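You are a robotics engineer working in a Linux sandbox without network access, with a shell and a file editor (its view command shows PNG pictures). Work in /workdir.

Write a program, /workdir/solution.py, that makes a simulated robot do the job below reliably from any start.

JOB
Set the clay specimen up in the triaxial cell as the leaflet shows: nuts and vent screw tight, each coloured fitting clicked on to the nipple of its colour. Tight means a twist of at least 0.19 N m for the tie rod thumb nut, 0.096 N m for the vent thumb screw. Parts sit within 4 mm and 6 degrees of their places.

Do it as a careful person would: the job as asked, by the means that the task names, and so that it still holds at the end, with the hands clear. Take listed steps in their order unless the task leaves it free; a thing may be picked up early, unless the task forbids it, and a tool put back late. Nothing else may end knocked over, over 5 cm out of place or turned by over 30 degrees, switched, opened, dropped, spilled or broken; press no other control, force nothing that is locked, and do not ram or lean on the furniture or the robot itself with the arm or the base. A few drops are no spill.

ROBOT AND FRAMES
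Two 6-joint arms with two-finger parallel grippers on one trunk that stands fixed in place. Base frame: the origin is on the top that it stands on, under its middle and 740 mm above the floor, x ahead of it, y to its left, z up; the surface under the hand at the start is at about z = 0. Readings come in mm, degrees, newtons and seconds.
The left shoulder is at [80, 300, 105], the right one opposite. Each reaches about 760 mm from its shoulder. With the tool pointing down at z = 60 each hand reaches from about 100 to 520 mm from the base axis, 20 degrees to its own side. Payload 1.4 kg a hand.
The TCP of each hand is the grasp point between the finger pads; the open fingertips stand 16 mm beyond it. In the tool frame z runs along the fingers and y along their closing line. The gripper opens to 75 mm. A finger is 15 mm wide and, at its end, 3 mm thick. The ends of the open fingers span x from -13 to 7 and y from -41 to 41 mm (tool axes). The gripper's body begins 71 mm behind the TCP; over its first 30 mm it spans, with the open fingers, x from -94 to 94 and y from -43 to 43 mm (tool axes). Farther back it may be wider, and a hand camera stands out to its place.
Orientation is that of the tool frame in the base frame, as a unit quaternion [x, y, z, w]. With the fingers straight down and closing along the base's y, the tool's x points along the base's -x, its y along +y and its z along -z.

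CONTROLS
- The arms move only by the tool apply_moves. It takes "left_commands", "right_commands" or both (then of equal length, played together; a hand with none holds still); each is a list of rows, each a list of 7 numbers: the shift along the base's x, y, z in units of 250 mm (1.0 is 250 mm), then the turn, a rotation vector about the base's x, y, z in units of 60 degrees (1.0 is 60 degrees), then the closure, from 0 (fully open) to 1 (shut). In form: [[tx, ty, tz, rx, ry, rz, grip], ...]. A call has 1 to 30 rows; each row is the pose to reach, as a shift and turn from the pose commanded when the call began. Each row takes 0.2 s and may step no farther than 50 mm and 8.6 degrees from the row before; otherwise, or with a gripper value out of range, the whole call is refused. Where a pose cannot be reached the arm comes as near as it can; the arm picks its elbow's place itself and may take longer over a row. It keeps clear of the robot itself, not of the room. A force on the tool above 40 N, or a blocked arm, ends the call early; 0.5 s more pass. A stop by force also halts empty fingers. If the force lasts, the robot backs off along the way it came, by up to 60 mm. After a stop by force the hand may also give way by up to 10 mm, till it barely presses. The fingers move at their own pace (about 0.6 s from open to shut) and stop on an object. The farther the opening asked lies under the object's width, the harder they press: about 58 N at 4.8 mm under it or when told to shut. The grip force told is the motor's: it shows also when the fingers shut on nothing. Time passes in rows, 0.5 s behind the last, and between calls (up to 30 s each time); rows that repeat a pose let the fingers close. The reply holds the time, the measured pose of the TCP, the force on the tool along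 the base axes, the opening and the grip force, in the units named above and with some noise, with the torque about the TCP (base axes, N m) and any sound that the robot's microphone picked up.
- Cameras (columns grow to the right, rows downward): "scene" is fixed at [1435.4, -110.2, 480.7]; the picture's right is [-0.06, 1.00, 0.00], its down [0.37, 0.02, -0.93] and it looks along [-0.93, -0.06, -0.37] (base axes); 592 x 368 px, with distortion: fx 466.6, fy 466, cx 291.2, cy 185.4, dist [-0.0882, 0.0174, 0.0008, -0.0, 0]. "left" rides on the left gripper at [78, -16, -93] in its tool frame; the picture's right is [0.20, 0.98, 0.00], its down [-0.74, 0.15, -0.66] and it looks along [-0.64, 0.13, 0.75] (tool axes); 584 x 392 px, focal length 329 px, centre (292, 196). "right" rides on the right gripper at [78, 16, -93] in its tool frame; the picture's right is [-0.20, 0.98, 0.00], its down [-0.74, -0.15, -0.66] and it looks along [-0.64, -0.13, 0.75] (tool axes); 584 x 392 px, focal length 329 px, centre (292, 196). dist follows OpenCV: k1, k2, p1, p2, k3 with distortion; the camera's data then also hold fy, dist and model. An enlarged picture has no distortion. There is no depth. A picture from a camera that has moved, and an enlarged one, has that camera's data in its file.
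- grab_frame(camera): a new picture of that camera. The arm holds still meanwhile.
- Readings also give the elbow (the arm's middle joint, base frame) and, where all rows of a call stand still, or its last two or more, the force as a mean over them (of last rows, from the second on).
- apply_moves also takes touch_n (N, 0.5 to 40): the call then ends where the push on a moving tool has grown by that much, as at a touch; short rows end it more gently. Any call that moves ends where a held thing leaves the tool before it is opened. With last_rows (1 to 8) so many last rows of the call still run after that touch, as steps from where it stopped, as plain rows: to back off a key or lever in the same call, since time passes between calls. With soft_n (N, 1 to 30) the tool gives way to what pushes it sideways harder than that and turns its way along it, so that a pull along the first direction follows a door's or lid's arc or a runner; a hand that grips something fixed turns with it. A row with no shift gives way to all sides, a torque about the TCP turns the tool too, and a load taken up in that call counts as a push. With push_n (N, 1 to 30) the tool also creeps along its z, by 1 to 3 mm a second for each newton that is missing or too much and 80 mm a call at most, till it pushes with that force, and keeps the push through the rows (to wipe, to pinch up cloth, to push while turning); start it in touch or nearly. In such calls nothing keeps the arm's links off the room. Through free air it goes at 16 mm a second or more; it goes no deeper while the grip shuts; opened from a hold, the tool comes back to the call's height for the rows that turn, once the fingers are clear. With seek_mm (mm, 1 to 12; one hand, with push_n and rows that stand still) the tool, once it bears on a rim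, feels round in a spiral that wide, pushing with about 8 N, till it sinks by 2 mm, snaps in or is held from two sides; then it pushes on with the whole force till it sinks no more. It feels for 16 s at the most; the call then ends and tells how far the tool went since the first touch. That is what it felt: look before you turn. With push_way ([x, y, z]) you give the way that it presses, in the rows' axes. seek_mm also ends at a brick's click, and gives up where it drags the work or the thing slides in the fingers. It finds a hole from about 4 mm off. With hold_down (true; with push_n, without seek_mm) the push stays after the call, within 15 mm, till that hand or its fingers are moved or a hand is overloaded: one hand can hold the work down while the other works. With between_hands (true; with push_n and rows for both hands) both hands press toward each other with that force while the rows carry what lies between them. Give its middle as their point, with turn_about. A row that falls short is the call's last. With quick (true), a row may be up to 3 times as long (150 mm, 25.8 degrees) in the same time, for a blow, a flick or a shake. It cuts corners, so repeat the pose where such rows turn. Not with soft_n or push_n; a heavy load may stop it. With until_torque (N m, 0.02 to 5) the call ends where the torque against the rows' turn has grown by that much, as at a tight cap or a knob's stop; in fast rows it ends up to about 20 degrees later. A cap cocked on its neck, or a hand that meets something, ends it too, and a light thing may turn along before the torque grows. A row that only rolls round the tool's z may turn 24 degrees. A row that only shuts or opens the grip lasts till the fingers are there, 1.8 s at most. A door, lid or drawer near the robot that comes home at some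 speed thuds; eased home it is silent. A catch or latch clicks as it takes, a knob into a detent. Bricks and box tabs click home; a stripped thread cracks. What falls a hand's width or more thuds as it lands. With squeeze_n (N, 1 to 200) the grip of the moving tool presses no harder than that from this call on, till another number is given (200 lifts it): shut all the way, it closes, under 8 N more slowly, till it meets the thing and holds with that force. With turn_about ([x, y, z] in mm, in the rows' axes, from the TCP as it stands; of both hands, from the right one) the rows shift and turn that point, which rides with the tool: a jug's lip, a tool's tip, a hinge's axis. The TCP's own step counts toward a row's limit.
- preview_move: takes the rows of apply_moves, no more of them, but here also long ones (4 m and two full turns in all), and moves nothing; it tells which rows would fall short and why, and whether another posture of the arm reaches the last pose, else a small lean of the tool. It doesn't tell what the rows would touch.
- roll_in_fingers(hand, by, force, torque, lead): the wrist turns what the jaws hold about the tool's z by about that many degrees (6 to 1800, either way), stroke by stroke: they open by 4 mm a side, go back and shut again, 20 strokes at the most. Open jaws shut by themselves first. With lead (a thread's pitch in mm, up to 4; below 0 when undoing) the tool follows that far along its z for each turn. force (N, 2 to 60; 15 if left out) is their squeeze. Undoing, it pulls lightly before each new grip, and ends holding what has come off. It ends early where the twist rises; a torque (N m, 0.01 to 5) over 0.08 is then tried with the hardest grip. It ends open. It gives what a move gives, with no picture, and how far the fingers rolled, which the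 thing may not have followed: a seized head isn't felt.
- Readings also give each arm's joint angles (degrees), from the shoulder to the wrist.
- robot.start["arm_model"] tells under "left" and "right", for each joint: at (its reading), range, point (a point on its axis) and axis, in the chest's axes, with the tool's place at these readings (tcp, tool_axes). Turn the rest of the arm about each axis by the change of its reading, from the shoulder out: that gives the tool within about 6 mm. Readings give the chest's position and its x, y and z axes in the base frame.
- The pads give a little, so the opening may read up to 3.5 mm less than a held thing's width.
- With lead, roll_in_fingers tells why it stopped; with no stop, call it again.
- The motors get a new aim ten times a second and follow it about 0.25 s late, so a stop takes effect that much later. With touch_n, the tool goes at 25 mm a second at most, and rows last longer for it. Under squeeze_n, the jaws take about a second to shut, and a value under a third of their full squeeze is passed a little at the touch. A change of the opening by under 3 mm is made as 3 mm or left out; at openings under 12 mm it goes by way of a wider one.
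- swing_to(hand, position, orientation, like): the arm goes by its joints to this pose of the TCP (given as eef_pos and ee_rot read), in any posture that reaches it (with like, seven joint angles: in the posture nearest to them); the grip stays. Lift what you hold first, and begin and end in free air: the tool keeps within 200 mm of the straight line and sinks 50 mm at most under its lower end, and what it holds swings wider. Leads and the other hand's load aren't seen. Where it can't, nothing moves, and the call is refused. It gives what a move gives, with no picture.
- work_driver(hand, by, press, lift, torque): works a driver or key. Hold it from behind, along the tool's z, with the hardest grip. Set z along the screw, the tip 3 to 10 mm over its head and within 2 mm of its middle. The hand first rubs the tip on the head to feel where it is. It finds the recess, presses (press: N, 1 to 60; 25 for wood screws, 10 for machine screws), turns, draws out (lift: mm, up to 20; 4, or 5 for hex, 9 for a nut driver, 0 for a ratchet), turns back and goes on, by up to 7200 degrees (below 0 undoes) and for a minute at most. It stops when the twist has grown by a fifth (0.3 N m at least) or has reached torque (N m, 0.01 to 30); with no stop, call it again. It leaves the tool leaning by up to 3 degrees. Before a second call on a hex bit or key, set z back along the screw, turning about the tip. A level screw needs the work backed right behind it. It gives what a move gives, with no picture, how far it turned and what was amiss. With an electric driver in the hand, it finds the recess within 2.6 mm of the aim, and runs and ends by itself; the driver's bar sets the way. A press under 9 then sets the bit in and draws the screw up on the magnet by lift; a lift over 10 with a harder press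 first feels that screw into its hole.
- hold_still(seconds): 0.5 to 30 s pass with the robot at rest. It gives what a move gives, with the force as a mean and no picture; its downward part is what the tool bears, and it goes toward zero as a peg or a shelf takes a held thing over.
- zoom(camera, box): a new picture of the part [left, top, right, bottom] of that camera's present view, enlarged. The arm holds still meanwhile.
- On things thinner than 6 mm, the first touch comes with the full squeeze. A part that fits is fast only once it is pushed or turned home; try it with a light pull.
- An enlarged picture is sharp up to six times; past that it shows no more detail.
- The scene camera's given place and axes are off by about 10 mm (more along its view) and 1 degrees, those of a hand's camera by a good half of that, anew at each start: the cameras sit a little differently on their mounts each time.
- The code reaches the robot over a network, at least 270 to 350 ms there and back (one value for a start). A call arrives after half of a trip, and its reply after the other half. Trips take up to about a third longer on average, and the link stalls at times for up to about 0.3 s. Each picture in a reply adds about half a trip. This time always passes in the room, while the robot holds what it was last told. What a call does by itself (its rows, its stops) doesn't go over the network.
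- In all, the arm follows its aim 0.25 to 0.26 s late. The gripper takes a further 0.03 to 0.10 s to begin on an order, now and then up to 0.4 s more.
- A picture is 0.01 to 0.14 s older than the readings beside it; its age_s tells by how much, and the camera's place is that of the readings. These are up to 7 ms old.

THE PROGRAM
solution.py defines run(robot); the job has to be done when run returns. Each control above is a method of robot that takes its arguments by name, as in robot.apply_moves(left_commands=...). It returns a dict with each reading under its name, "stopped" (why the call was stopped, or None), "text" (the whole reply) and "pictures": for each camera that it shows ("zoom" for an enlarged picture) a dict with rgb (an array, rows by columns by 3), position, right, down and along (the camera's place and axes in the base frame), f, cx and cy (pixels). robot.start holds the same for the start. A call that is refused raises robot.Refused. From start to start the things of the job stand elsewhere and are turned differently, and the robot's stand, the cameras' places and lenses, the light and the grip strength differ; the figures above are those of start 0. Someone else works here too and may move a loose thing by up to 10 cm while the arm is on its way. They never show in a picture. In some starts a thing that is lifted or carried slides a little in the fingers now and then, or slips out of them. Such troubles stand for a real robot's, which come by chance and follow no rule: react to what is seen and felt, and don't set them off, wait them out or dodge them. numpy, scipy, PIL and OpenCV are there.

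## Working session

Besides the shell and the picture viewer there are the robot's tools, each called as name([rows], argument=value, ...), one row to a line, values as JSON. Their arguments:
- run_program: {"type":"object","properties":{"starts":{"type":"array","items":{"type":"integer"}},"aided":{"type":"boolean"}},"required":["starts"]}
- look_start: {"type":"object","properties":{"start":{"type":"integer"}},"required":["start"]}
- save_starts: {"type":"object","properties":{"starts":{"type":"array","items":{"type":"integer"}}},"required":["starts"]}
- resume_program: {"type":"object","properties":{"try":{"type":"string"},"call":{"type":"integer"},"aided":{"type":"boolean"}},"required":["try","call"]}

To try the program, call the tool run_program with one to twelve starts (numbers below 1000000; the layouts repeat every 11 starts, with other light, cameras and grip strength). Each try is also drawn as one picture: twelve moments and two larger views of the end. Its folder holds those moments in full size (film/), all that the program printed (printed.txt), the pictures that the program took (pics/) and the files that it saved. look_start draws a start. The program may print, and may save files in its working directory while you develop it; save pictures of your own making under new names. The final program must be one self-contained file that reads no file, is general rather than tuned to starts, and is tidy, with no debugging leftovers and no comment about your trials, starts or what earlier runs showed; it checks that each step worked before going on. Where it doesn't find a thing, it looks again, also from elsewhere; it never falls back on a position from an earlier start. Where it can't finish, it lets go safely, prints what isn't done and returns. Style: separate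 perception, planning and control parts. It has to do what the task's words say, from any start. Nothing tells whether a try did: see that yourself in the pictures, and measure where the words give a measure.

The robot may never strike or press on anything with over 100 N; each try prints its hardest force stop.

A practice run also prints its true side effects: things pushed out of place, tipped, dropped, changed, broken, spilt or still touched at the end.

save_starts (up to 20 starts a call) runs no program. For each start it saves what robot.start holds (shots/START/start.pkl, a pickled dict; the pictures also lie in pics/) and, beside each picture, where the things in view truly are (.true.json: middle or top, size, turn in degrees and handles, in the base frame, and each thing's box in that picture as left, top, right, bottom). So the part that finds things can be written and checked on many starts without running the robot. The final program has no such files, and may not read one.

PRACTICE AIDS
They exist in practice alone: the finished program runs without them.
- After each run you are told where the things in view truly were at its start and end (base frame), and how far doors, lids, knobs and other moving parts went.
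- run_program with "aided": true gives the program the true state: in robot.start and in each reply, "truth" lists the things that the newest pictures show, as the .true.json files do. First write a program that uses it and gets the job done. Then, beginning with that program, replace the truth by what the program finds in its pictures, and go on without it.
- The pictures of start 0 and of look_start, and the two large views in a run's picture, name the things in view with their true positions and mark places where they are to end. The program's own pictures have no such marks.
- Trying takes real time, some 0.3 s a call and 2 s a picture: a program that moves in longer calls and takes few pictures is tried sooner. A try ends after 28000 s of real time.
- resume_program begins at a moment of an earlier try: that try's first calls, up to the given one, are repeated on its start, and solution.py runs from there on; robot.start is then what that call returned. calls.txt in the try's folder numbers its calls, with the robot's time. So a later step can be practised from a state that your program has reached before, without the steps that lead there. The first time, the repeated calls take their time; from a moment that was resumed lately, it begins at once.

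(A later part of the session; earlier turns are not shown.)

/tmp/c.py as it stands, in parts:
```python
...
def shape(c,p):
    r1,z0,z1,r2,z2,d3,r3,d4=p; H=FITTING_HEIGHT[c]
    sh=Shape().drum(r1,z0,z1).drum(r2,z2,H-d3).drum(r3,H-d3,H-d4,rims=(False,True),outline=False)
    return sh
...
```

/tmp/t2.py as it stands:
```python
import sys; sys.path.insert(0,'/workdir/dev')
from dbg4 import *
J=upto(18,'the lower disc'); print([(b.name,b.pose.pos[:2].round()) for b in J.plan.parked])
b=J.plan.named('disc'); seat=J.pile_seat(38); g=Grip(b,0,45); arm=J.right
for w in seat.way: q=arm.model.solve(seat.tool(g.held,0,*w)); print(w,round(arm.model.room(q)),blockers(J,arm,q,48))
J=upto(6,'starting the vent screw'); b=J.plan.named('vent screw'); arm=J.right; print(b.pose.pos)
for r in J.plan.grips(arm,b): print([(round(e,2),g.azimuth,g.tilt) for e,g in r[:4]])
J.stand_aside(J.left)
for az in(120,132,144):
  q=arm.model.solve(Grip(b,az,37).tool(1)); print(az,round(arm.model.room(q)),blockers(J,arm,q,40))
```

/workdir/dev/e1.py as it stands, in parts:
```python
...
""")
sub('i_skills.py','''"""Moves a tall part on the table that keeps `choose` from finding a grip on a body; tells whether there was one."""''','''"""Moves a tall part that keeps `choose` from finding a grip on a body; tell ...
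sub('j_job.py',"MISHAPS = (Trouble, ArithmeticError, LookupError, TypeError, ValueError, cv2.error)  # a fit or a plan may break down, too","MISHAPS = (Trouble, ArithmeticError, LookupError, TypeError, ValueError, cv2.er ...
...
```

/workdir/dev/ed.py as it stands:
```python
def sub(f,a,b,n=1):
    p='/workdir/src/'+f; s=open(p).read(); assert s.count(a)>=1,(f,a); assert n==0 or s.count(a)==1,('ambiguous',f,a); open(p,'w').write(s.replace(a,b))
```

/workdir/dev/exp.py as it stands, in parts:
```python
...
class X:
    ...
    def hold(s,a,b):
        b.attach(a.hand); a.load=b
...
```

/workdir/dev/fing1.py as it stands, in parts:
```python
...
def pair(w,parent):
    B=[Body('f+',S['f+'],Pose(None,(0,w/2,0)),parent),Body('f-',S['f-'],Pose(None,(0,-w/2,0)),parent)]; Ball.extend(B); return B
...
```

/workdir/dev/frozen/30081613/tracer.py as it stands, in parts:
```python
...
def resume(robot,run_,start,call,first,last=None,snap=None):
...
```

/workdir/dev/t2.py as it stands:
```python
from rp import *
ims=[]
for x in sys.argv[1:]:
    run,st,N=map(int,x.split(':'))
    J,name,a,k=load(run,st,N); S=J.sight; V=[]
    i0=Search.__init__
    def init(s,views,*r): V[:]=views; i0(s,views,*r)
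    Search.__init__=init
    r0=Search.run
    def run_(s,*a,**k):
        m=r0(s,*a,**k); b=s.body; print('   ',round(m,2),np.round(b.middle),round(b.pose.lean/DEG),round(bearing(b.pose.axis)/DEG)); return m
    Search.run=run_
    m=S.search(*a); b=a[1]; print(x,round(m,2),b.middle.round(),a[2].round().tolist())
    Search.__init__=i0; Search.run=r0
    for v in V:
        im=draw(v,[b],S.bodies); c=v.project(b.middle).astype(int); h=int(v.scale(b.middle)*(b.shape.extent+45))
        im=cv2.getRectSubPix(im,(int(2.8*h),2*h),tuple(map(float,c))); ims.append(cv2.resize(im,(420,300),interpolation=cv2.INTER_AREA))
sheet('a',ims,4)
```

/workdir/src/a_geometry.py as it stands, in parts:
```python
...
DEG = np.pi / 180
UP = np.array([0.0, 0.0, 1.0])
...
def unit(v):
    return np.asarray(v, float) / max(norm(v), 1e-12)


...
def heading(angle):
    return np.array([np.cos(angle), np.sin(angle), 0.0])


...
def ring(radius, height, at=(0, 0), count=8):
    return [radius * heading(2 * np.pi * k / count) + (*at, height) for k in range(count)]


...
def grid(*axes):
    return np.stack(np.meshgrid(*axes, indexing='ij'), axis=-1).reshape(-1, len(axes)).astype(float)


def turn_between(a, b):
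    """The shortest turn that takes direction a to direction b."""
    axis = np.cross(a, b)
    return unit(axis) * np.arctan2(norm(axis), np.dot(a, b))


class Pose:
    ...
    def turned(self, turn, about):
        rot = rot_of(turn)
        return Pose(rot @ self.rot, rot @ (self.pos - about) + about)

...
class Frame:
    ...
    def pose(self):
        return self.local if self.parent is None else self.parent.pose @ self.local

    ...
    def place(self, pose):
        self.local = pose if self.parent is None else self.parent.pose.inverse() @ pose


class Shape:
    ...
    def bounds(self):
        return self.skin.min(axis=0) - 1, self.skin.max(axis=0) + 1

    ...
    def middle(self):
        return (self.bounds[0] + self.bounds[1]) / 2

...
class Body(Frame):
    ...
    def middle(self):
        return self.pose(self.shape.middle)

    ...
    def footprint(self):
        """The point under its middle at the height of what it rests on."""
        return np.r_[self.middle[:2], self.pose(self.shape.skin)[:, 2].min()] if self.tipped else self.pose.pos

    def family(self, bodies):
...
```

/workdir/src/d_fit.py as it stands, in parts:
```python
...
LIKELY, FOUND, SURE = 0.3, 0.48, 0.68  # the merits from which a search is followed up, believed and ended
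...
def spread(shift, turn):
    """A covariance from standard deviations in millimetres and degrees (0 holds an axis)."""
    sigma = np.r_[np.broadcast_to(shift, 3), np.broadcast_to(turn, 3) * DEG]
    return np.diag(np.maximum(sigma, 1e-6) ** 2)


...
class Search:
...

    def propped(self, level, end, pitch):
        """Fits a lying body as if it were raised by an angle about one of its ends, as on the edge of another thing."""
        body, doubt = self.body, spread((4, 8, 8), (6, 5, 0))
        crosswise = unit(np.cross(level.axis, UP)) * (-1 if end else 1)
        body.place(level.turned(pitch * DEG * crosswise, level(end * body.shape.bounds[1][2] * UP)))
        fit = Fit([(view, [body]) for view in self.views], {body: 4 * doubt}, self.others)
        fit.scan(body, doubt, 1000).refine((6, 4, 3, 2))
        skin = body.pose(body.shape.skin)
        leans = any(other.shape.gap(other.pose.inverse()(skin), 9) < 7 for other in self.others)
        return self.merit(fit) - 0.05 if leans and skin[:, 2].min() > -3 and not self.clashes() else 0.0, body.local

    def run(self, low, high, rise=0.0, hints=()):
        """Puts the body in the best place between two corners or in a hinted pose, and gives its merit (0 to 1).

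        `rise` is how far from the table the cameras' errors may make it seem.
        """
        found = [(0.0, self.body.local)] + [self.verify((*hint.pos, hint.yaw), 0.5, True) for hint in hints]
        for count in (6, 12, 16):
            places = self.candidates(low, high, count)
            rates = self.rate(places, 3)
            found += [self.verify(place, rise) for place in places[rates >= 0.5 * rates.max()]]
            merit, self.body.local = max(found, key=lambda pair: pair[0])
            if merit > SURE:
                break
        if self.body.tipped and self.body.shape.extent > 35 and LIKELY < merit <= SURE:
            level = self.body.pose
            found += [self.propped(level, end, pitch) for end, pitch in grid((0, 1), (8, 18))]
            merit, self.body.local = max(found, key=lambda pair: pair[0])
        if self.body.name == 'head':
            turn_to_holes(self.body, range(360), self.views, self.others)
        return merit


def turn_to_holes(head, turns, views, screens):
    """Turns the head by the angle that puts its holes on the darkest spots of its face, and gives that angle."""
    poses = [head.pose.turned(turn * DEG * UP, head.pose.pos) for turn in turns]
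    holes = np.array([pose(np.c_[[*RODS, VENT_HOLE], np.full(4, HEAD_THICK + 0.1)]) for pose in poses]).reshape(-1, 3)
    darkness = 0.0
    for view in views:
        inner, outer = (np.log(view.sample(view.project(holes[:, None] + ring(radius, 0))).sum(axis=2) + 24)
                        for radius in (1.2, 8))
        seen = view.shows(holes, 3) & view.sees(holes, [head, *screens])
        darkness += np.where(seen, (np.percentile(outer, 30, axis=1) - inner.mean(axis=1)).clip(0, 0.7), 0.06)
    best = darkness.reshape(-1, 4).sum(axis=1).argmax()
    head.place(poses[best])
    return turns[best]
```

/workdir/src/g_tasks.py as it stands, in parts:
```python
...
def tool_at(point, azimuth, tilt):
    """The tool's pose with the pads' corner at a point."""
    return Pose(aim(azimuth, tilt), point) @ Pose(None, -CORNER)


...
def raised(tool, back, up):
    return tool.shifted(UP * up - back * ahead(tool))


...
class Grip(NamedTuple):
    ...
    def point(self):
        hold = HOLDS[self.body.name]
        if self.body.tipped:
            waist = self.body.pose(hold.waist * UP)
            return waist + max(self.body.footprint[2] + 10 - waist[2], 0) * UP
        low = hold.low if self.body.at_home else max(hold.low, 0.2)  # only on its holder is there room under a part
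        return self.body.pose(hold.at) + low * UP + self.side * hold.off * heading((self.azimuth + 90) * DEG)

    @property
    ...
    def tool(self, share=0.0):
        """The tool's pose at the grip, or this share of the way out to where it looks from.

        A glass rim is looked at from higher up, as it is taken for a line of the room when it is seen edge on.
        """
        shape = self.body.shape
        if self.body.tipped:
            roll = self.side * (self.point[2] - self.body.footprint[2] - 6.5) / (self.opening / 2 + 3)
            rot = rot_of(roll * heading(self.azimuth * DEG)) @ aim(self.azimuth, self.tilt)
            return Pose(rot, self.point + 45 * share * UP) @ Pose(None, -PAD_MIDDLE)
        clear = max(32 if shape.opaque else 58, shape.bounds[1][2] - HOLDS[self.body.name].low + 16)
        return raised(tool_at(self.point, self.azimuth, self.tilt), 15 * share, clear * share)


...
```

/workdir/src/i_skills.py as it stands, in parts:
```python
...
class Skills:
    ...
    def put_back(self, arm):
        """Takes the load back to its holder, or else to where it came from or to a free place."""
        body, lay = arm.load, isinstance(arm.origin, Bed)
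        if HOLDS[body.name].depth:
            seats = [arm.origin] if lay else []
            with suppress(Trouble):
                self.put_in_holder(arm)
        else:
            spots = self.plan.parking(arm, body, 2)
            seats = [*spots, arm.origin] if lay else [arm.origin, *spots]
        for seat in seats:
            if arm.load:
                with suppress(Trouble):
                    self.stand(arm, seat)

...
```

```bash
cd /workdir && sed -n 223,345p src/g_tasks.py
```

```text
    def access(self, arm, body, seat):
        """The ease with which the arm brings a part to its seat, wherever the part may be now."""
        standing, space = Body(body.name, body.shape, Pose()), self.seat_space(arm, body, seat)
        return max(self.way_in(space, seat, Grip(standing, 0, tilt).held)[0] for tilt in HOLDS[body.name].tilts)

    def azimuth(self, arm, seat):
        ease, azimuth = self.way_in(self.seat_space(arm, arm.load, seat), seat, arm.held)
        if ease < 0 and len(seat.azimuths(arm.held)) > 1:
            raise BadHold(f'the {arm.load.name} cannot go to its seat as it is held')
        return azimuth

    @staticmethod
    def possible_grips(body, anyhow):
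        """Lists of grips that hold a body alike.

        A part on its side is gripped with the camera on top, so that it is held as if it had stood.
        `anyhow` allows grips that serve only to put a part down elsewhere.
        """
        hold, along, lean = HOLDS[body.name], bearing(body.pose.axis) / DEG, body.pose.lean / DEG
        if not body.tipped:
            tilts, sides = (*hold.tilts, 25, 10) if anyhow else hold.tilts, (1, -1) if hold.off else (0,)
            return [[Grip(body, azimuth, tilt, side) for azimuth in AZIMUTHS] for tilt in tilts for side in sides]
        if hold.off:
            return [[RimGrip(body, azimuth, tilt, side) for azimuth in AZIMUTHS[::2]]
                    for tilt in (50, 60, 40, 30, 20, 5) for side in (1, -1) if anyhow]
        if not anyhow:
            return [[Grip(body, along, tilt - lean)] for tilt in (42, 46, 50, 52, 54, 56, 58)]
        if lean > 150:
            return [[Grip(body, azimuth, tilt) for azimuth in AZIMUTHS[::3]] for tilt in (44, 47, 50, -32, -35)]
        tilts, sides = (0, 15, -15, 30, -30, 42), (-1, 0, 1)
        across = [[Grip(body, along + turn + askew, tilt, side) for turn in (0, 180) for askew in {-skew, skew}
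                   for side in (sides if skew else (0,))] for skew in (0, 17, 34) for tilt in tilts]
        lengthwise = [EndGrip(body, along + turn, tilt, side) for turn in (90, -90) for tilt in tilts for side in sides]
        return across + [lengthwise] if lengthwise[0].width < 56 else across

    def grips(self, arm, body, anyhow=False):
        """Lists of like grips that the arm can take on a body, with their ease, which is less if the view is barred."""
        hold = HOLDS[body.name]

        def rate(grip):
            ease = space.ease(map(grip.tool, (0, 1))) * (1 - abs(grip.askew) / 80)
            eye, lift = arm.camera.local.pos, hold.lift * UP
            if ease > 0:
                gap = space.sight_gap(grip.tool()(eye) + lift, grip.point + lift, 10)
                ease *= max(space.sight_gap(grip.tool(1)(eye), grip.point, gap) / 10, 0.15)
            return ease, grip

        for grips in self.possible_grips(body, anyhow):
            space = self.space(arm, grips[0].opening, by_hand=[None, body, body.parent])
            yield sorted((pair for pair in map(rate, grips) if pair[0] > 0), key=lambda pair: -pair[0])

    def grip(self, arm, body, seats, anyhow=False):
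        """The ease, the grip and the seat with which a body is best brought to one of the seats."""
        best, spaces = (0.0, None, None), [self.seat_space(arm, body, seat) for seat in seats]
        for rated in self.grips(arm, body, anyhow):
            for rank, (seat, space) in enumerate(zip(seats, spaces)):
                for taking, grip in rated if seat.keyed else rated[:1]:
                    if taking * 0.9 ** rank > best[0]:
                        giving = self.way_in(space, seat, grip.held)[0]
                        ease = min(taking, giving) * (0.9 + 0.1 * max(taking, giving)) * 0.9 ** rank
                        best = max(best, (ease, grip, seat), key=lambda choice: choice[0])
            if best[0] > 0.72:
                break
        return best

    @staticmethod
    def either_end(body, choose):
        """The plan that `choose` makes. A lying part whose ends are alike gets for its top the end that suits best."""
        plan, start = choose(), body.pose
        if body.tipped and body.name in ENDS_ALIKE and plan[0] < 0.4:
            body.place(start @ Pose(rot_y(np.pi), body.shape.bounds[1][2] * UP))
            other = choose()
            if other[0] > plan[0]:
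                return other
            body.place(start)
        return plan

    def parking(self, arm, body, count=6):
        if body.name == 'pad':
            return [Seat(Pose(None, (x, 56, PLATE_TOP)), self.named('base')) for x in (58, -58)]
        return self.free_spots(arm, body, count)

    def off_lanes(self, arm, body, spots):
        """How far a body that stood on each spot would be from the arm's ways to the other things."""
        radius, _, height = body.shape.bounds[1]
        root, base, rest = arm_root(arm.side) * (1, 1, 0), self.named('base').pose, self.named('rest').pose
        pulled = rest.shifted(130 * unit(root - rest.pos))
        goals = [base.pos, base(70 * heading(30 * DEG))]
        if body.name != 'head':
            goals += [*pulled([(90, 0, 0), (-90, 0, 0)]), *rest([(70, 0, 0), (0, 0, 0)]),
                      *(other.pose.pos for other in map(self.named, ('head', 'specimen', 'chamber'))
                        if other is not body and (other.name != 'chamber' or other in self.parked))]
        lanes = np.vstack([np.linspace(goal, goal + unit(root - goal) * min(150 + 3 * height, norm(root - goal)), 25)
                           for goal in np.multiply(goals, (1, 1, 0))])
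        gateway = base(np.outer(np.linspace(0, -260, 20), heading(GATE * DEG)))
        return np.linalg.norm(spots[:, None] - np.vstack([lanes, gateway]), axis=2).min(axis=1) - radius

    def free_spots(self, arm, body, count):
        """Free places on the table, the one that is least in the arm's way first."""
        spots, radius = grid(np.arange(150, 750, 15), np.arange(-500, 400, 15), 0), body.shape.bounds[1][0]
        reach = np.linalg.norm(spots - arm_root(arm.side) * (1, 1, 0), axis=1)
        merit = (np.minimum(self.clearance(spots + 4 * UP, [body]) - radius, 50) * 2
                 + np.minimum(self.off_lanes(arm, body, spots), 80) * 2
                 - np.abs(reach - 490) / 4 - np.linalg.norm(spots - body.pose.pos, axis=1) / 30)
        merit[self.inland(spots) < radius - 10] = -np.inf
        return [Seat(upright(spot)) for spot in best_spots(spots, merit, count)]

    def clear_spots(self, arm, body, choose):
        """Free places for a body, if it is what keeps `choose` from finding a grip, in which it does not."""
        def frees(pose):
            body.place(pose)
            return choose()[0] > 0.05

        start, spots = body.pose, self.free_spots(arm, body, 8)
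        spots = [spot for spot in spots if frees(spot.pose)] if frees(start.shifted(2000 * UP)) else []
        body.place(start)
        return spots

    def stopovers(self, arm, body, seat):
        """Places on the table in which a keyed body is turned well for its seat, the best first."""
        start, rated = body.pose, []
        for spot in self.parking(arm, body, 3):
            for yaw in np.arange(-90, 61, 15):
```

```bash
cd /workdir && sed -n '/^class Body/,/def tipped/p' src/a_geometry.py; grep -n "^SURE\|^LIKELY\|FOUND *=\|LIKELY," src/*.py | head -5; grep -n "def ring" -A5 src/*.py; grep -n "def turned" -A5 src/a_geometry.py; grep -n "def turn_between" -A8 src/a_geometry.py; grep -n "footprint" src/*.py | cut -c1-150; sed -n 340,375p src/g_tasks.py
```

```text
class Body(Frame):
    """A shape in a place."""

    def __init__(self, name, shape, local, parent=None):
        super().__init__(local, parent)
        self.name, self.shape = name, shape
        self.home = Frame(local, parent)  # where it was at first, which counts if that is a holder
        self.lost = False

    @property
    def middle(self):
        return self.pose(self.shape.middle)

    @property
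    def strayed(self):
        """Whether it is lost, or what it rides on is."""
        return any(frame.lost for frame in self.chain() if isinstance(frame, Body))

    @property
    def at_home(self):
        return not self.lost and norm(self.pose.pos - self.home.pose.pos) < 6

    @property
    def tipped(self):
src/d_fit.py:9:LIKELY, FOUND, SURE = 0.3, 0.48, 0.68  # the merits from which a search is followed up, believed and ended
src/a_geometry.py:62:def ring(radius, height, at=(0, 0), count=8):
src/a_geometry.py-63-    return [radius * heading(2 * np.pi * k / count) + (*at, height) for k in range(count)]
src/a_geometry.py-64-
src/a_geometry.py-65-
src/a_geometry.py-66-def column(foot, top):
src/a_geometry.py-67-    return np.outer(np.linspace(foot, top, 5), UP)
99:    def turned(self, turn, about):
100-        rot = rot_of(turn)
101-        return Pose(rot @ self.rot, rot @ (self.pos - about) + about)
102-
103-    def nudged(self, step):
104-        """This pose after a small shift and turn (six numbers) along its own axes."""
74:def turn_between(a, b):
75-    """The shortest turn that takes direction a to direction b."""
76-    axis = np.cross(a, b)
77-    return unit(axis) * np.arctan2(norm(axis), np.dot(a, b))
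78-
79-
80-class Pose:
81-    """A rigid transform. a @ b chains two of them; a(points) maps points."""
82-
src/a_geometry.py:330:    def footprint(self):
src/d_sight.py:276:        if body.footprint[2] > 3:
src/d_sight.py:277:            gaps = {other: other.shape.gap(other.pose.inverse()([body.footprint]), 12)
src/g_tasks.py:62:            return waist + max(self.body.footprint[2] + 10 - waist[2], 0) * UP
src/g_tasks.py:82:            roll = self.side * (self.point[2] - self.body.footprint[2] - 6.5) / (self.opening / 2 + 3)
src/g_tasks.py:100:        return middle + max(self.body.footprint[2] + 10 - middle[2], 0) * UP

    def stopovers(self, arm, body, seat):
        """Places on the table in which a keyed body is turned well for its seat, the best first."""
        start, rated = body.pose, []
        for spot in self.parking(arm, body, 3):
            for yaw in np.arange(-90, 61, 15):
                body.place(upright(spot.pose.pos, seat.pose.yaw + yaw * DEG))
                rated.append((self.grip(arm, body, [seat])[0], Seat(body.pose, keyed=True)))
        body.place(start)
        return [stop for ease, stop in sorted(rated, key=lambda pair: -pair[0]) if ease > 0.3]

    def handy_places(self, arm, body):
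        """Free places on the table from which the arm picks a strayed part up well, the best first.

        Those where it can only be gripped from above, to be turned, come last. One that stands on its
        head is laid down a little short of level, as the hand cannot tilt farther there.
        """
        if not body.tipped or HOLDS[body.name].off:
            return self.free_spots(arm, body, 6)
        start, rated, root = body.pose, [], arm_root(arm.side) * (1, 1, 0)
        spots = grid(np.arange(150, 560, 15), np.arange(-450, 451, 15), 0)
        merit = (np.minimum(self.clearance(spots + 4 * UP, [body]), 85) + np.minimum(self.inland(spots), 25) * 1.5
                 - np.maximum(np.abs(np.linalg.norm(spots - root, axis=1) - 350) - 60, 0)
                 - np.maximum(SIDE_SIGN[arm.side] * spots[:, 1], 0))
        for spot in best_spots(spots, merit, 10):
            for turn in range(-170, 180, 20):
                place = upright(spot, bearing(spot - root) + turn * DEG)
                body.place(place @ resting(body.shape, LEANS[body.name][0]))
                bed = Bed(place @ resting(body.shape, 100) if start.lean > 150 * DEG else body.pose)
                from_above = next(self.grips(arm, body, True)) if turn % 40 == 10 else []
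                rated.append((self.reach(arm, body) + 0.05 * sum(ease for ease, _ in from_above[:1]), bed))
        body.place(start)
        return [bed for ease, bed in sorted(rated, key=lambda pair: -pair[0])[:60] if ease > 0.02]

    def helper(self, arm, body, places):
        """The ease, the grip, the place and the arm, preferably this one, for moving a body to one of the places."""
```

```bash
cd /workdir/dev && python3 - <<'EOF'
from ed import sub
sub('d_fit.py','''    def propped(self, level, end, pitch):
        """Fits a lying body as if it were raised by an angle about one of its ends, as on the edge of another thing."""
        body, doubt = self.body, spread((4, 8, 8), (6, 5, 0))
        crosswise = unit(np.cross(level.axis, UP)) * (-1 if end else 1)
        body.place(level.turned(pitch * DEG * crosswise, level(end * body.shape.bounds[1][2] * UP)))
        fit''','''    def propped(self, level, way, pitch):
        """Fits the body as if it lay partly on another thing, sloping down by an angle in a level direction."""
        body, doubt, skin = self.body, spread((5, 8, 8), (6, 5, 0)), level(self.body.shape.skin)
        body.place(level.turned(pitch * DEG * np.cross(UP, way), skin[(skin @ (way - UP)).argmax()]))
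        fit''')
sub('d_fit.py','''        if self.body.tipped and self.body.shape.extent > 35 and LIKELY < merit <= SURE:
            level = self.body.pose
            found += [self.propped(level, end, pitch) for end, pitch in grid((0, 1), (8, 18))]
            merit, self.body.local = max(found, key=lambda pair: pair[0])
        if self.body.name == 'head':
''','''        level, flat = self.body.pose, self.body.name == 'head'
        if (flat or self.body.tipped and self.body.shape.extent > 35) and LIKELY - 0.15 * flat < merit <= SURE:
            ways = ring(1, 0) if flat else (level.axis, -level.axis)
            found += [self.propped(level, way, pitch) for way in ways for pitch in (8, 18)]
            merit, self.body.local = max(found, key=lambda pair: pair[0])
        if flat:
''')
sub('d_fit.py','''head.pose.turned(turn * DEG * UP, head.pose.pos)''','''head.pose.turned(turn * DEG * head.pose.axis, head.pose.pos)''')
sub('a_geometry.py','''        return np.r_[self.middle[:2], self.pose(self.shape.skin)[:, 2].min()] if self.tipped else self.pose.pos
''','''        return self.pose.pos if self.pose.level else np.r_[self.middle[:2], self.pose(self.shape.skin)[:, 2].min()]
''')
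sub('g_tasks.py','''        return self.body.pose(hold.at) + low * UP + self.side * hold.off * heading((self.azimuth + 90) * DEG)
''','''        return self.body.pose(hold.at + low * UP) + self.side * hold.off * heading((self.azimuth + 90) * DEG)
''')
sub('g_tasks.py','''        return raised(tool_at(self.point, self.azimuth, self.tilt), 15 * share, clear * share)
''','''        tool = tool_at(self.point, self.azimuth, self.tilt).turned(turn_between(UP, self.body.pose.axis), self.point)
        return raised(tool, 15 * share, clear * share)
''')
sub('i_skills.py','''        body, lay = arm.load, isinstance(arm.origin, Bed)
''','''        body, lay = arm.load, not arm.origin.pose.level
''')
EOF
grep -n "def lean" -B2 -A5 ../src/a_geometry.py; grep -n "^def unit" -A4 ../src/a_geometry.py; grep -n "^def rot_of" -A8 ../src/a_geometry.py; grep -n "\.lean" ../src/*.py | cut -c1-170
```

```text
119-
120-    @property
121:    def lean(self):
122-        return float(np.arccos(np.clip(self.rot[2, 2], -1, 1)))
123-
124-
125-def upright(pos, yaw=0.0):
126-    return Pose(rot_z(yaw), pos)
46:def unit(v):
47-    return np.asarray(v, float) / max(norm(v), 1e-12)
48-
49-
50-def wrap(angle, period=2 * np.pi):
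34:def rot_of(vector):
35-    return cv2.Rodrigues(np.asarray(vector, float))[0]
36-
37-
38-def turn_of(rot):
39-    return Rotation.from_matrix(rot).as_rotvec()
40-
41-
42-def norm(v):
../src/a_geometry.py:327:        return self.pose.lean > 60 * DEG
../src/d_fit.py:227:    return back @ (spread(shift, (0, 0, 3 * turn * (body.pose.lean < 150 * DEG))) + spread(0.1, 0.3)) @ back.T
../src/d_sight.py:268:        hints = [pose for pose in (before, body.home.pose) if pose.lean < 5 * DEG and pose.pos[2] > 3]
../src/g_tasks.py:45:        lies = self.body.tipped and self.body.pose.lean < 150 * DEG
../src/g_tasks.py:220:            yield space.model.leaned(seat.tool(held, azimuth, *seat.way[-1]), held.pos, 2, 6)
../src/g_tasks.py:242:        hold, along, lean = HOLDS[body.name], bearing(body.pose.axis) / DEG, body.pose.lean / DEG
../src/g_tasks.py:369:                bed = Bed(place @ resting(body.shape, 100) if start.lean > 150 * DEG else body.pose)
../src/h_arm.py:152:        posture = self.model.solve(self.model.leaned(pose, self.point, -4, 12))
```

```bash
cd /workdir/dev && python3 - <<'EOF'
from ed import sub
sub('a_geometry.py','''        return float(np.arccos(np.clip(self.rot[2, 2], -1, 1)))
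''','''        return float(np.arccos(np.clip(self.rot[2, 2], -1, 1)))

    @property
    def level(self):
        return self.lean < 2 * DEG
''')
sub('d_sight.py','''if pose.lean < 5 * DEG and pose.pos[2] > 3]''','''if pose.level and pose.pos[2] > 3]''')
EOF
python3 build.py; time timeout 500 python3 t2.py 82:416:61 82:416:62 82:416:63 82:416:71
```

```text
    0.72 [ 488. -236.   29.] 9 -36
82:416:61 0.72 [ 488. -236.   29.] [[380.0, -364.0], [640.0, -104.0]]
    0.74 [ 488. -236.   29.] 9 -36
82:416:62 0.74 [ 488. -236.   29.] [[436.0, -286.0], [536.0, -186.0]]
    0.79 [ 488. -236.   28.] 9 -36
82:416:63 0.79 [ 488. -236.   28.] [[340.0, -404.0], [680.0, -64.0]]
    0.16 [275. -24.  17.] 0 -156
82:416:71 0.16 [ 486. -236.   17.] [[50.0, -34.0], [834.0, 350.0]]
real	0m39.101s
user	0m38.500s
sys	0m0.466s
```

View /workdir/v/a.png

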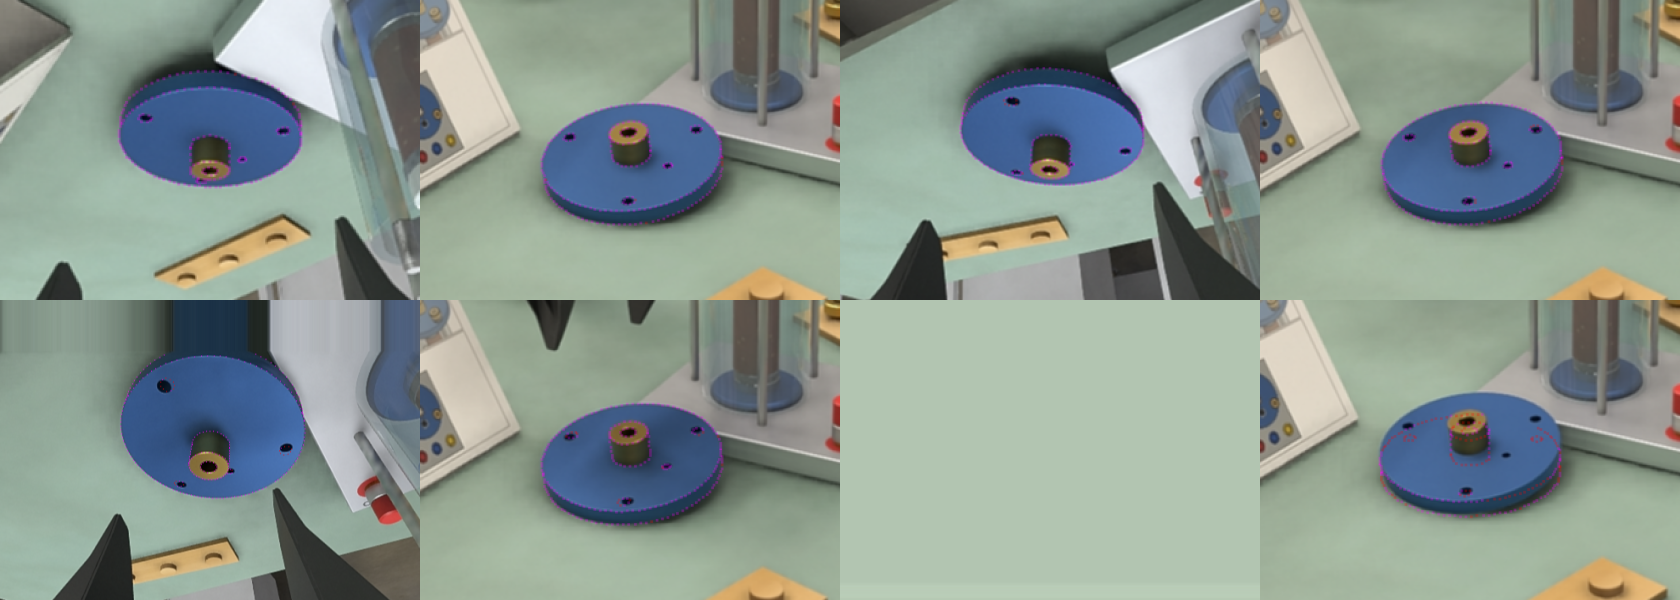

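```bash
cd /workdir/dev && cat ch8.py; cat launch.py; ls ../logs/082_start416/step66* ../logs/082_start414/step14*
```

```text
choose=None
Arm.bound_for=None
R={406:(80,610,'the chamber','the chamber'),404:(80,590,'the chamber','the chamber'),395:(76,768,'the chamber','the chamber'),400:(76,610,'the chamber','the chamber'),411:(80,1395,'the ram','the ram')}
def go(robot,c):
    r,call,a,b=R[tracer.START]; tracer.resume(robot,r,tracer.START,call,a,b)
tracer.run=go
"""python3 launch.py [choose-file]: freezes sol.py + tracer.py and writes solution.py"""
import sys,os,shutil,time,subprocess
subprocess.run(['python3','/workdir/dev/build.py'])
d='/workdir/dev/frozen/'+time.strftime('%d%H%M%S'); os.makedirs(d)
for f in('sol.py','tracer.py'): shutil.copy('/workdir/dev/'+f,d)
ch=open(sys.argv[1]).read() if len(sys.argv)>1 else 'choose=None\n'
open('/workdir/solution.py','w').write(f"import os; os.environ['OMP_NUM_THREADS']='1'\nimport sys; sys.path.insert(0,'{d}')\nimport tracer\nfrom sol import *\n{ch}\ndef run(robot): tracer.run(robot,choose)\n")
subprocess.run(['python3','/workdir/dev/smoke.py']); print(d)
../logs/082_start414/step1418.pkl
../logs/082_start416/step661.pkl
```

```bash
cd /workdir/dev && grep -n "def resume" -A28 tracer.py; cat > ch8.py <<'EOF'
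choose=None
R={416:(82,661,'the head','washer 1'),414:(82,1538,'tightening the nuts','tightening the nuts')}
def go(robot,c):
    r,call,a,b=R[tracer.START]; tracer.resume(robot,r,tracer.START,call,a,b)
tracer.run=go
EOF
python3 launch.py ch8.py
```

```text
149:def resume(robot,run_,start,call,first,last=None,snap=None):
150-    global LOG,R,T0,J
151-    os.makedirs(D,exist_ok=True); LOG=open(D+'/log.txt','w'); R=Proxy(robot); T0=time.time()
152-    class U(pickle.Unpickler):
153-        def persistent_load(s,i):
154-            if i[0]=='robot': return R
155-            if i[0]=='img': return np.zeros(i[1],np.uint8)
156-            return getattr(sol,i[0])[i[1]]
157-    J=U(open(f'/workdir/logs/{run_:03d}_start{start}/step{call}.pkl','rb')).load()[0]
158-    st=J.steps(); nm=[x[0] for x in st]
159-    try:
160-        for x in st[nm.index(first):nm.index(last or first)+1]: J.carry_out(*x[1:])
161-    except Exception: log(traceback.format_exc()); print('crash')
162-    log(f'## end t{R.clock:.0f} c{R.n} real{time.time()-T0:.0f} cpu{time.process_time():.0f}')
/workdir/dev/frozen/30093423Traceback (most recent call last):
  File "/workdir/dev/smoke.py", line 8, in <module>
    solution.run(R()); print('SMOKE FAILED')
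    ~~~~~~~~~~~~^^^^^
  File "/workdir/solution.py", line 11, in run
    def run(robot): tracer.run(robot,choose)
                    ~~~~~~~~~~^^^^^^^^^^^^^^
  File "/workdir/solution.py", line 8, in go
    r,call,a,b=R[tracer.START]; tracer.resume(robot,r,tracer.START,call,a,b)
               ~^^^^^^^^^^^^^^
KeyError: 1
```

```bash
cd /workdir/dev && sed -i 's/414:(82,1538/414:(82,1418/' ch8.py && python3 launch.py ch8.py 2>/dev/null
```

```text
/workdir/dev/frozen/30093429
```

resume_program(try="082_start416", call=661)

```text
start 416: the program ran to its end; ended at 1245 s after 117 calls; force stops 0; side effects: none; picture: runs/083_start416/film.png
truly, at the start (base frame, mm): triaxial cell base middle [413.0, -98.0, 99.0], turned 143.0 degrees; porous disc middle [802.0, -278.0, 20.0], turned 129.0 degrees; porous disc middle [758.0, -223.0, 20.0], turned 129.0 degrees; triaxial specimen middle [641.0, -69.0, 38.0], turned 147.0 degrees; loading pad middle [714.0, -169.0, 24.0], turned 129.0 degrees; cell chamber middle [509.0, -277.0, 71.0], turned 97.0 degrees; cell head middle [656.0, -381.0, 18.0], turned 139.0 degrees; loading ram middle [142.0, 152.0, 53.0], turned 116.0 degrees; tie rod thumb nut middle [224.0, -11.0, 16.0], turned 116.0 degrees; tie rod thumb nut middle [197.0, 43.0, 16.0], turned 116.0 degrees; tie rod thumb nut middle [170.0, 97.0, 16.0], turned 116.0 degrees; vent thumb screw middle [205.0, 183.0, 35.0], turned 116.0 degrees; cell line coupler middle [342.0, 178.0, 17.0], turned 156.0 degrees; back line coupler middle [411.0, 121.0, 17.0], turned 103.0 degrees; pore pressure sensor middle [455.0, 162.0, 25.0], turned 102.0 degrees; leaflet middle [485.0, -531.0, 133.0], turned 137.0 degrees
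truly, at the end (base frame, mm): triaxial cell base middle [413.0, -98.0, 99.0], turned 143.0 degrees; porous disc middle [398.0, -122.0, 126.0], turned 141.0 degrees; triaxial specimen middle [397.0, -121.0, 84.0], turned 114.0 degrees; loading pad middle [397.0, -121.0, 138.0], turned 136.0 degrees; cell chamber middle [396.0, -121.0, 93.0], turned 97.0 degrees; cell head middle [397.0, -121.0, 182.0], turned 144.0 degrees; tie rod washer middle [363.0, -167.0, 179.0], turned 92.0 degrees; loading ram middle [142.0, 152.0, 53.0], turned 116.0 degrees; tie rod thumb nut middle [223.0, -11.0, 16.0], turned 116.0 degrees; tie rod thumb nut middle [197.0, 43.0, 16.0], turned 116.0 degrees; tie rod thumb nut middle [170.0, 97.0, 16.0], turned 116.0 degrees; vent thumb screw middle [205.0, 183.0, 35.0], turned 116.0 degrees; cell line coupler middle [499.0, -70.0, 44.0], turned 144.0 degrees; back line coupler middle [457.0, -39.0, 44.0], turned 108.0 degrees; pore pressure sensor middle [416.0, -8.0, 52.0], turned 78.0 degrees; fittings rack middle [215.0, 85.0, 19.0], turned 116.0 degrees
```

```bash
cd /workdir && cut -c1-220 logs/083_start416/log.txt | head -40
```

```text
## set_head() try0 t0 c0 real0
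  at r[ 302.3 -248.1  221.5] miss[-1.  -1.6  2.3] c3 w75.0 
  search#1 c17 0.71 [0.93] 11s head[-24.6  -0.6  11.4]2
  at r[ 466.1 -241.    79.2] miss[-2.7  3.1  0.9] c19 w50.0 
  look#2 c22 True [0.98] 1s hand[-0.8  0.4  2.3][-0.2  0.   0.1] head[-0.4 -0.1  0.4]0
  settle 1.2 0.8,0.3,-0.3 0.2,0.3,-1.2 0.1,0.3,-1.1
  shut 29.5 miss[-0.2  0.7 -1.2] F53.4
  close_on head az18 t48 True
  in_hand#3 c29  [] 0s grasp[ 0.3 -0.   0. ][-0.2 -0.2  0.3]
  at r[ 380.  -121.2  237.6] miss[-4.3 -0.5 -7.2] c30 w29.5 
  at l[389.2  95.3 238.2] miss[ 1.4 -0.6 -2.4] c32 w75.0 
  place_hand#4 c34  [0.88] 0s hand[-4.1 -0.6  0.2][ 0.  -0.1  0.3]
  in_hand#5 c35  [] 0s grasp[ 0.3 -0.1 -0.1][ 0.1 -0.1 -0. ]
  look#6 c42 True [0.95] 2s hand[-1.6  1.2  1.2][-0.3 -0.1  0.6] grasp[-0.3  0.1  0.1][-0.   0.  -0.3]
  insert -1.9,0.7,-3.0 -2.6,0.0,-0.7 -1.8,-0.1,-0.5 -0.9,-0.8,2.0 -0.1,-0.7,1.0 -0.0,-1.2,1.1 0.3,-1.1,-0.2 0.4,-0.5,-0.0 0.4,-0.8,-0.7 0.4,-0.7,0.5 -0.2,0.7,-1.1 0.2,0.8,-0.1 -0.2,0.3,-0.9 -0.2,0.5,-1.1
  descend -0.1,-0.0,-1.1 -0.3,-0.2,-1.8 -0.3,-0.2,-2.4 0.0,0.2,-2.0 0.6,-0.0,0.5
  press 2 miss[ 0.7 -0.1  0.4] F[ 0.6  1.1 -2.4] tilt48/48 
  press 0 miss[ 1.1 -0.5  1.2] F[-2.  -0.7  0. ] tilt48/48 
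  released head at [ 392.3 -119.1  164. ] off[ 1.1 -0.5  0. ] t1156
  look#7 c66 True [0.95] 2s hand[ 0.4 -0.2 -0.5][ 0.   0.2 -0.1] head[ 0.8 -0.3  0.1]1
## set_washer(0,) try0 t1159 c66 real109
  at l[264.5 503.8 293.6] miss[ 2.  -3.4 -0.6] c67 w75.0 
  at r[273.2   5.4  64.7] miss[ 1.2 -0.2  2.4] c69 w36.4 
  look#8 c72 True [0.98] 1s hand[ 2.9 -1.9 -0.7][-0.1 -0.1 -0.4] washer[ 0.7 -0.2  0.1]-0
  settle 1.3 1.4,-0.7,-0.4 0.4,0.1,-1.3 0.4,0.1,-1.2 0.2,0.0,-1.3
  shut 19.8 miss[-1.2  0.7 -1.5] F16.3
  close_on washer az54 t38 True
  in_hand#9 c80  [] 0s grasp[-0.3 -0.2 -0.2][-0.4 -0.6  0. ]
  at r[ 355.6 -167.8  223.6] miss[ 2.2 -0.5 -3. ] c81 w19.8 
  at l[392.4  93.  238.2] miss[ 3.2 -2.6 -2.4] c83 w75.0 
  place_hand#10 c85  [0.9] 0s hand[-1.8  0.5  0.3][-0.  0. -0.]
  in_hand#11 c86  [] 0s grasp[-0.2 -0.   0.1][-0.1  0.   0. ]
  look#12 c93 True [0.93] 1s hand[-0.5  0.2  0.8][-0.1 -0.1  0.2] grasp[ 0.6  0.3 -0.1][ 0.3 -0.5 -0. ]
  insert 1.3,-0.6,-0.5 0.9,0.1,0.7 0.9,0.1,0.5 -0.6,-0.1,0.1 -0.5,0.0,0.8 -0.4,0.1,0.5 0.6,0.4,0.7 0.5,0.6,0.5 0.2,0.3,-0.1 0.2,0.2,-0.1 -0.1,-0.3,-0.9 -0.0,-0.3,-0.8 -0.5,0.0,-1.0 -0.1,-0.1,0.0
  descend -0.6,0.1,-1.3 -0.1,-0.2,-1.0 -0.3,0.2,0.7
  look#13 c111 True [0.94] 1s hand[ 1.  -0.  -0.1][0.1 0.  0.1] grasp[-0.4 -0.2  0.1][-0.7  0.4  0. ]
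  released washer at [ 358.3 -165.2  177. ] off[-0.3 -0.1  0. ] t1240
  look#14 c117 True [0.98] 2s hand[-0.3  0.1  0.1][-0.1 -0.1  0.1] washer[0.7 0.1 0. ]-0
## end t1243 c117 real214 cpu27
```

resume_program(try="082_start414", call=1418)

```text
start 414: the program ran to its end; ended at 2528 s after 172 calls; force stops 0; side effects: none; picture: runs/084_start414/film.png
truly, at the start (base frame, mm): triaxial cell base middle [396.0, -94.0, 99.0], turned 130.0 degrees; porous disc middle [800.0, -287.0, 20.0], turned 144.0 degrees; porous disc middle [743.0, -246.0, 20.0], turned 144.0 degrees; triaxial specimen middle [616.0, -8.0, 38.0], turned 105.0 degrees; loading pad middle [687.0, -205.0, 24.0], turned 144.0 degrees; cell chamber middle [530.0, -196.0, 71.0], turned 130.0 degrees; cell head middle [659.0, -379.0, 18.0], turned 158.0 degrees; loading ram middle [116.0, 144.0, 53.0], turned 143.0 degrees; tie rod thumb nut middle [261.0, 35.0, 16.0], turned 143.0 degrees; tie rod thumb nut middle [213.0, 71.0, 16.0], turned 143.0 degrees; tie rod thumb nut middle [165.0, 107.0, 16.0], turned 143.0 degrees; vent thumb screw middle [158.0, 200.0, 35.0], turned 143.0 degrees; cell line coupler middle [378.0, 212.0, 17.0], turned 168.0 degrees; back line coupler middle [458.0, 135.0, 17.0], turned 129.0 degrees; pore pressure sensor middle [414.0, 156.0, 25.0], turned 102.0 degrees; leaflet middle [440.0, -541.0, 133.0], turned 137.0 degrees
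truly, at the end (base frame, mm): triaxial cell base middle [396.0, -94.0, 99.0], turned 130.0 degrees; porous disc middle [375.0, -111.0, 126.0], turned 129.0 degrees; porous disc middle [375.0, -112.0, 42.0], turned 130.0 degrees; triaxial specimen middle [375.0, -112.0, 84.0], turned 79.0 degrees; loading pad middle [377.0, -113.0, 138.0], turned 142.0 degrees; cell chamber middle [375.0, -112.0, 93.0], turned 101.0 degrees; cell head middle [374.0, -112.0, 181.0], turned 130.0 degrees; tie rod washer middle [429.0, -132.0, 178.0], turned 105.0 degrees; tie rod washer middle [330.0, -149.0, 178.0], turned 98.0 degrees; tie rod washer middle [365.0, -55.0, 178.0], turned 110.0 degrees; loading ram middle [115.0, 144.0, 53.0], turned 143.0 degrees; tie rod thumb nut middle [430.0, -132.0, 188.0], turned 98.0 degrees; tie rod thumb nut middle [331.0, -149.0, 188.0], turned 102.0 degrees; tie rod thumb nut middle [365.0, -55.0, 188.0], turned 21.0 degrees; vent thumb screw middle [158.0, 200.0, 35.0], turned 143.0 degrees; cell line coupler middle [487.0, -87.0, 44.0], turned 145.0 degrees
```

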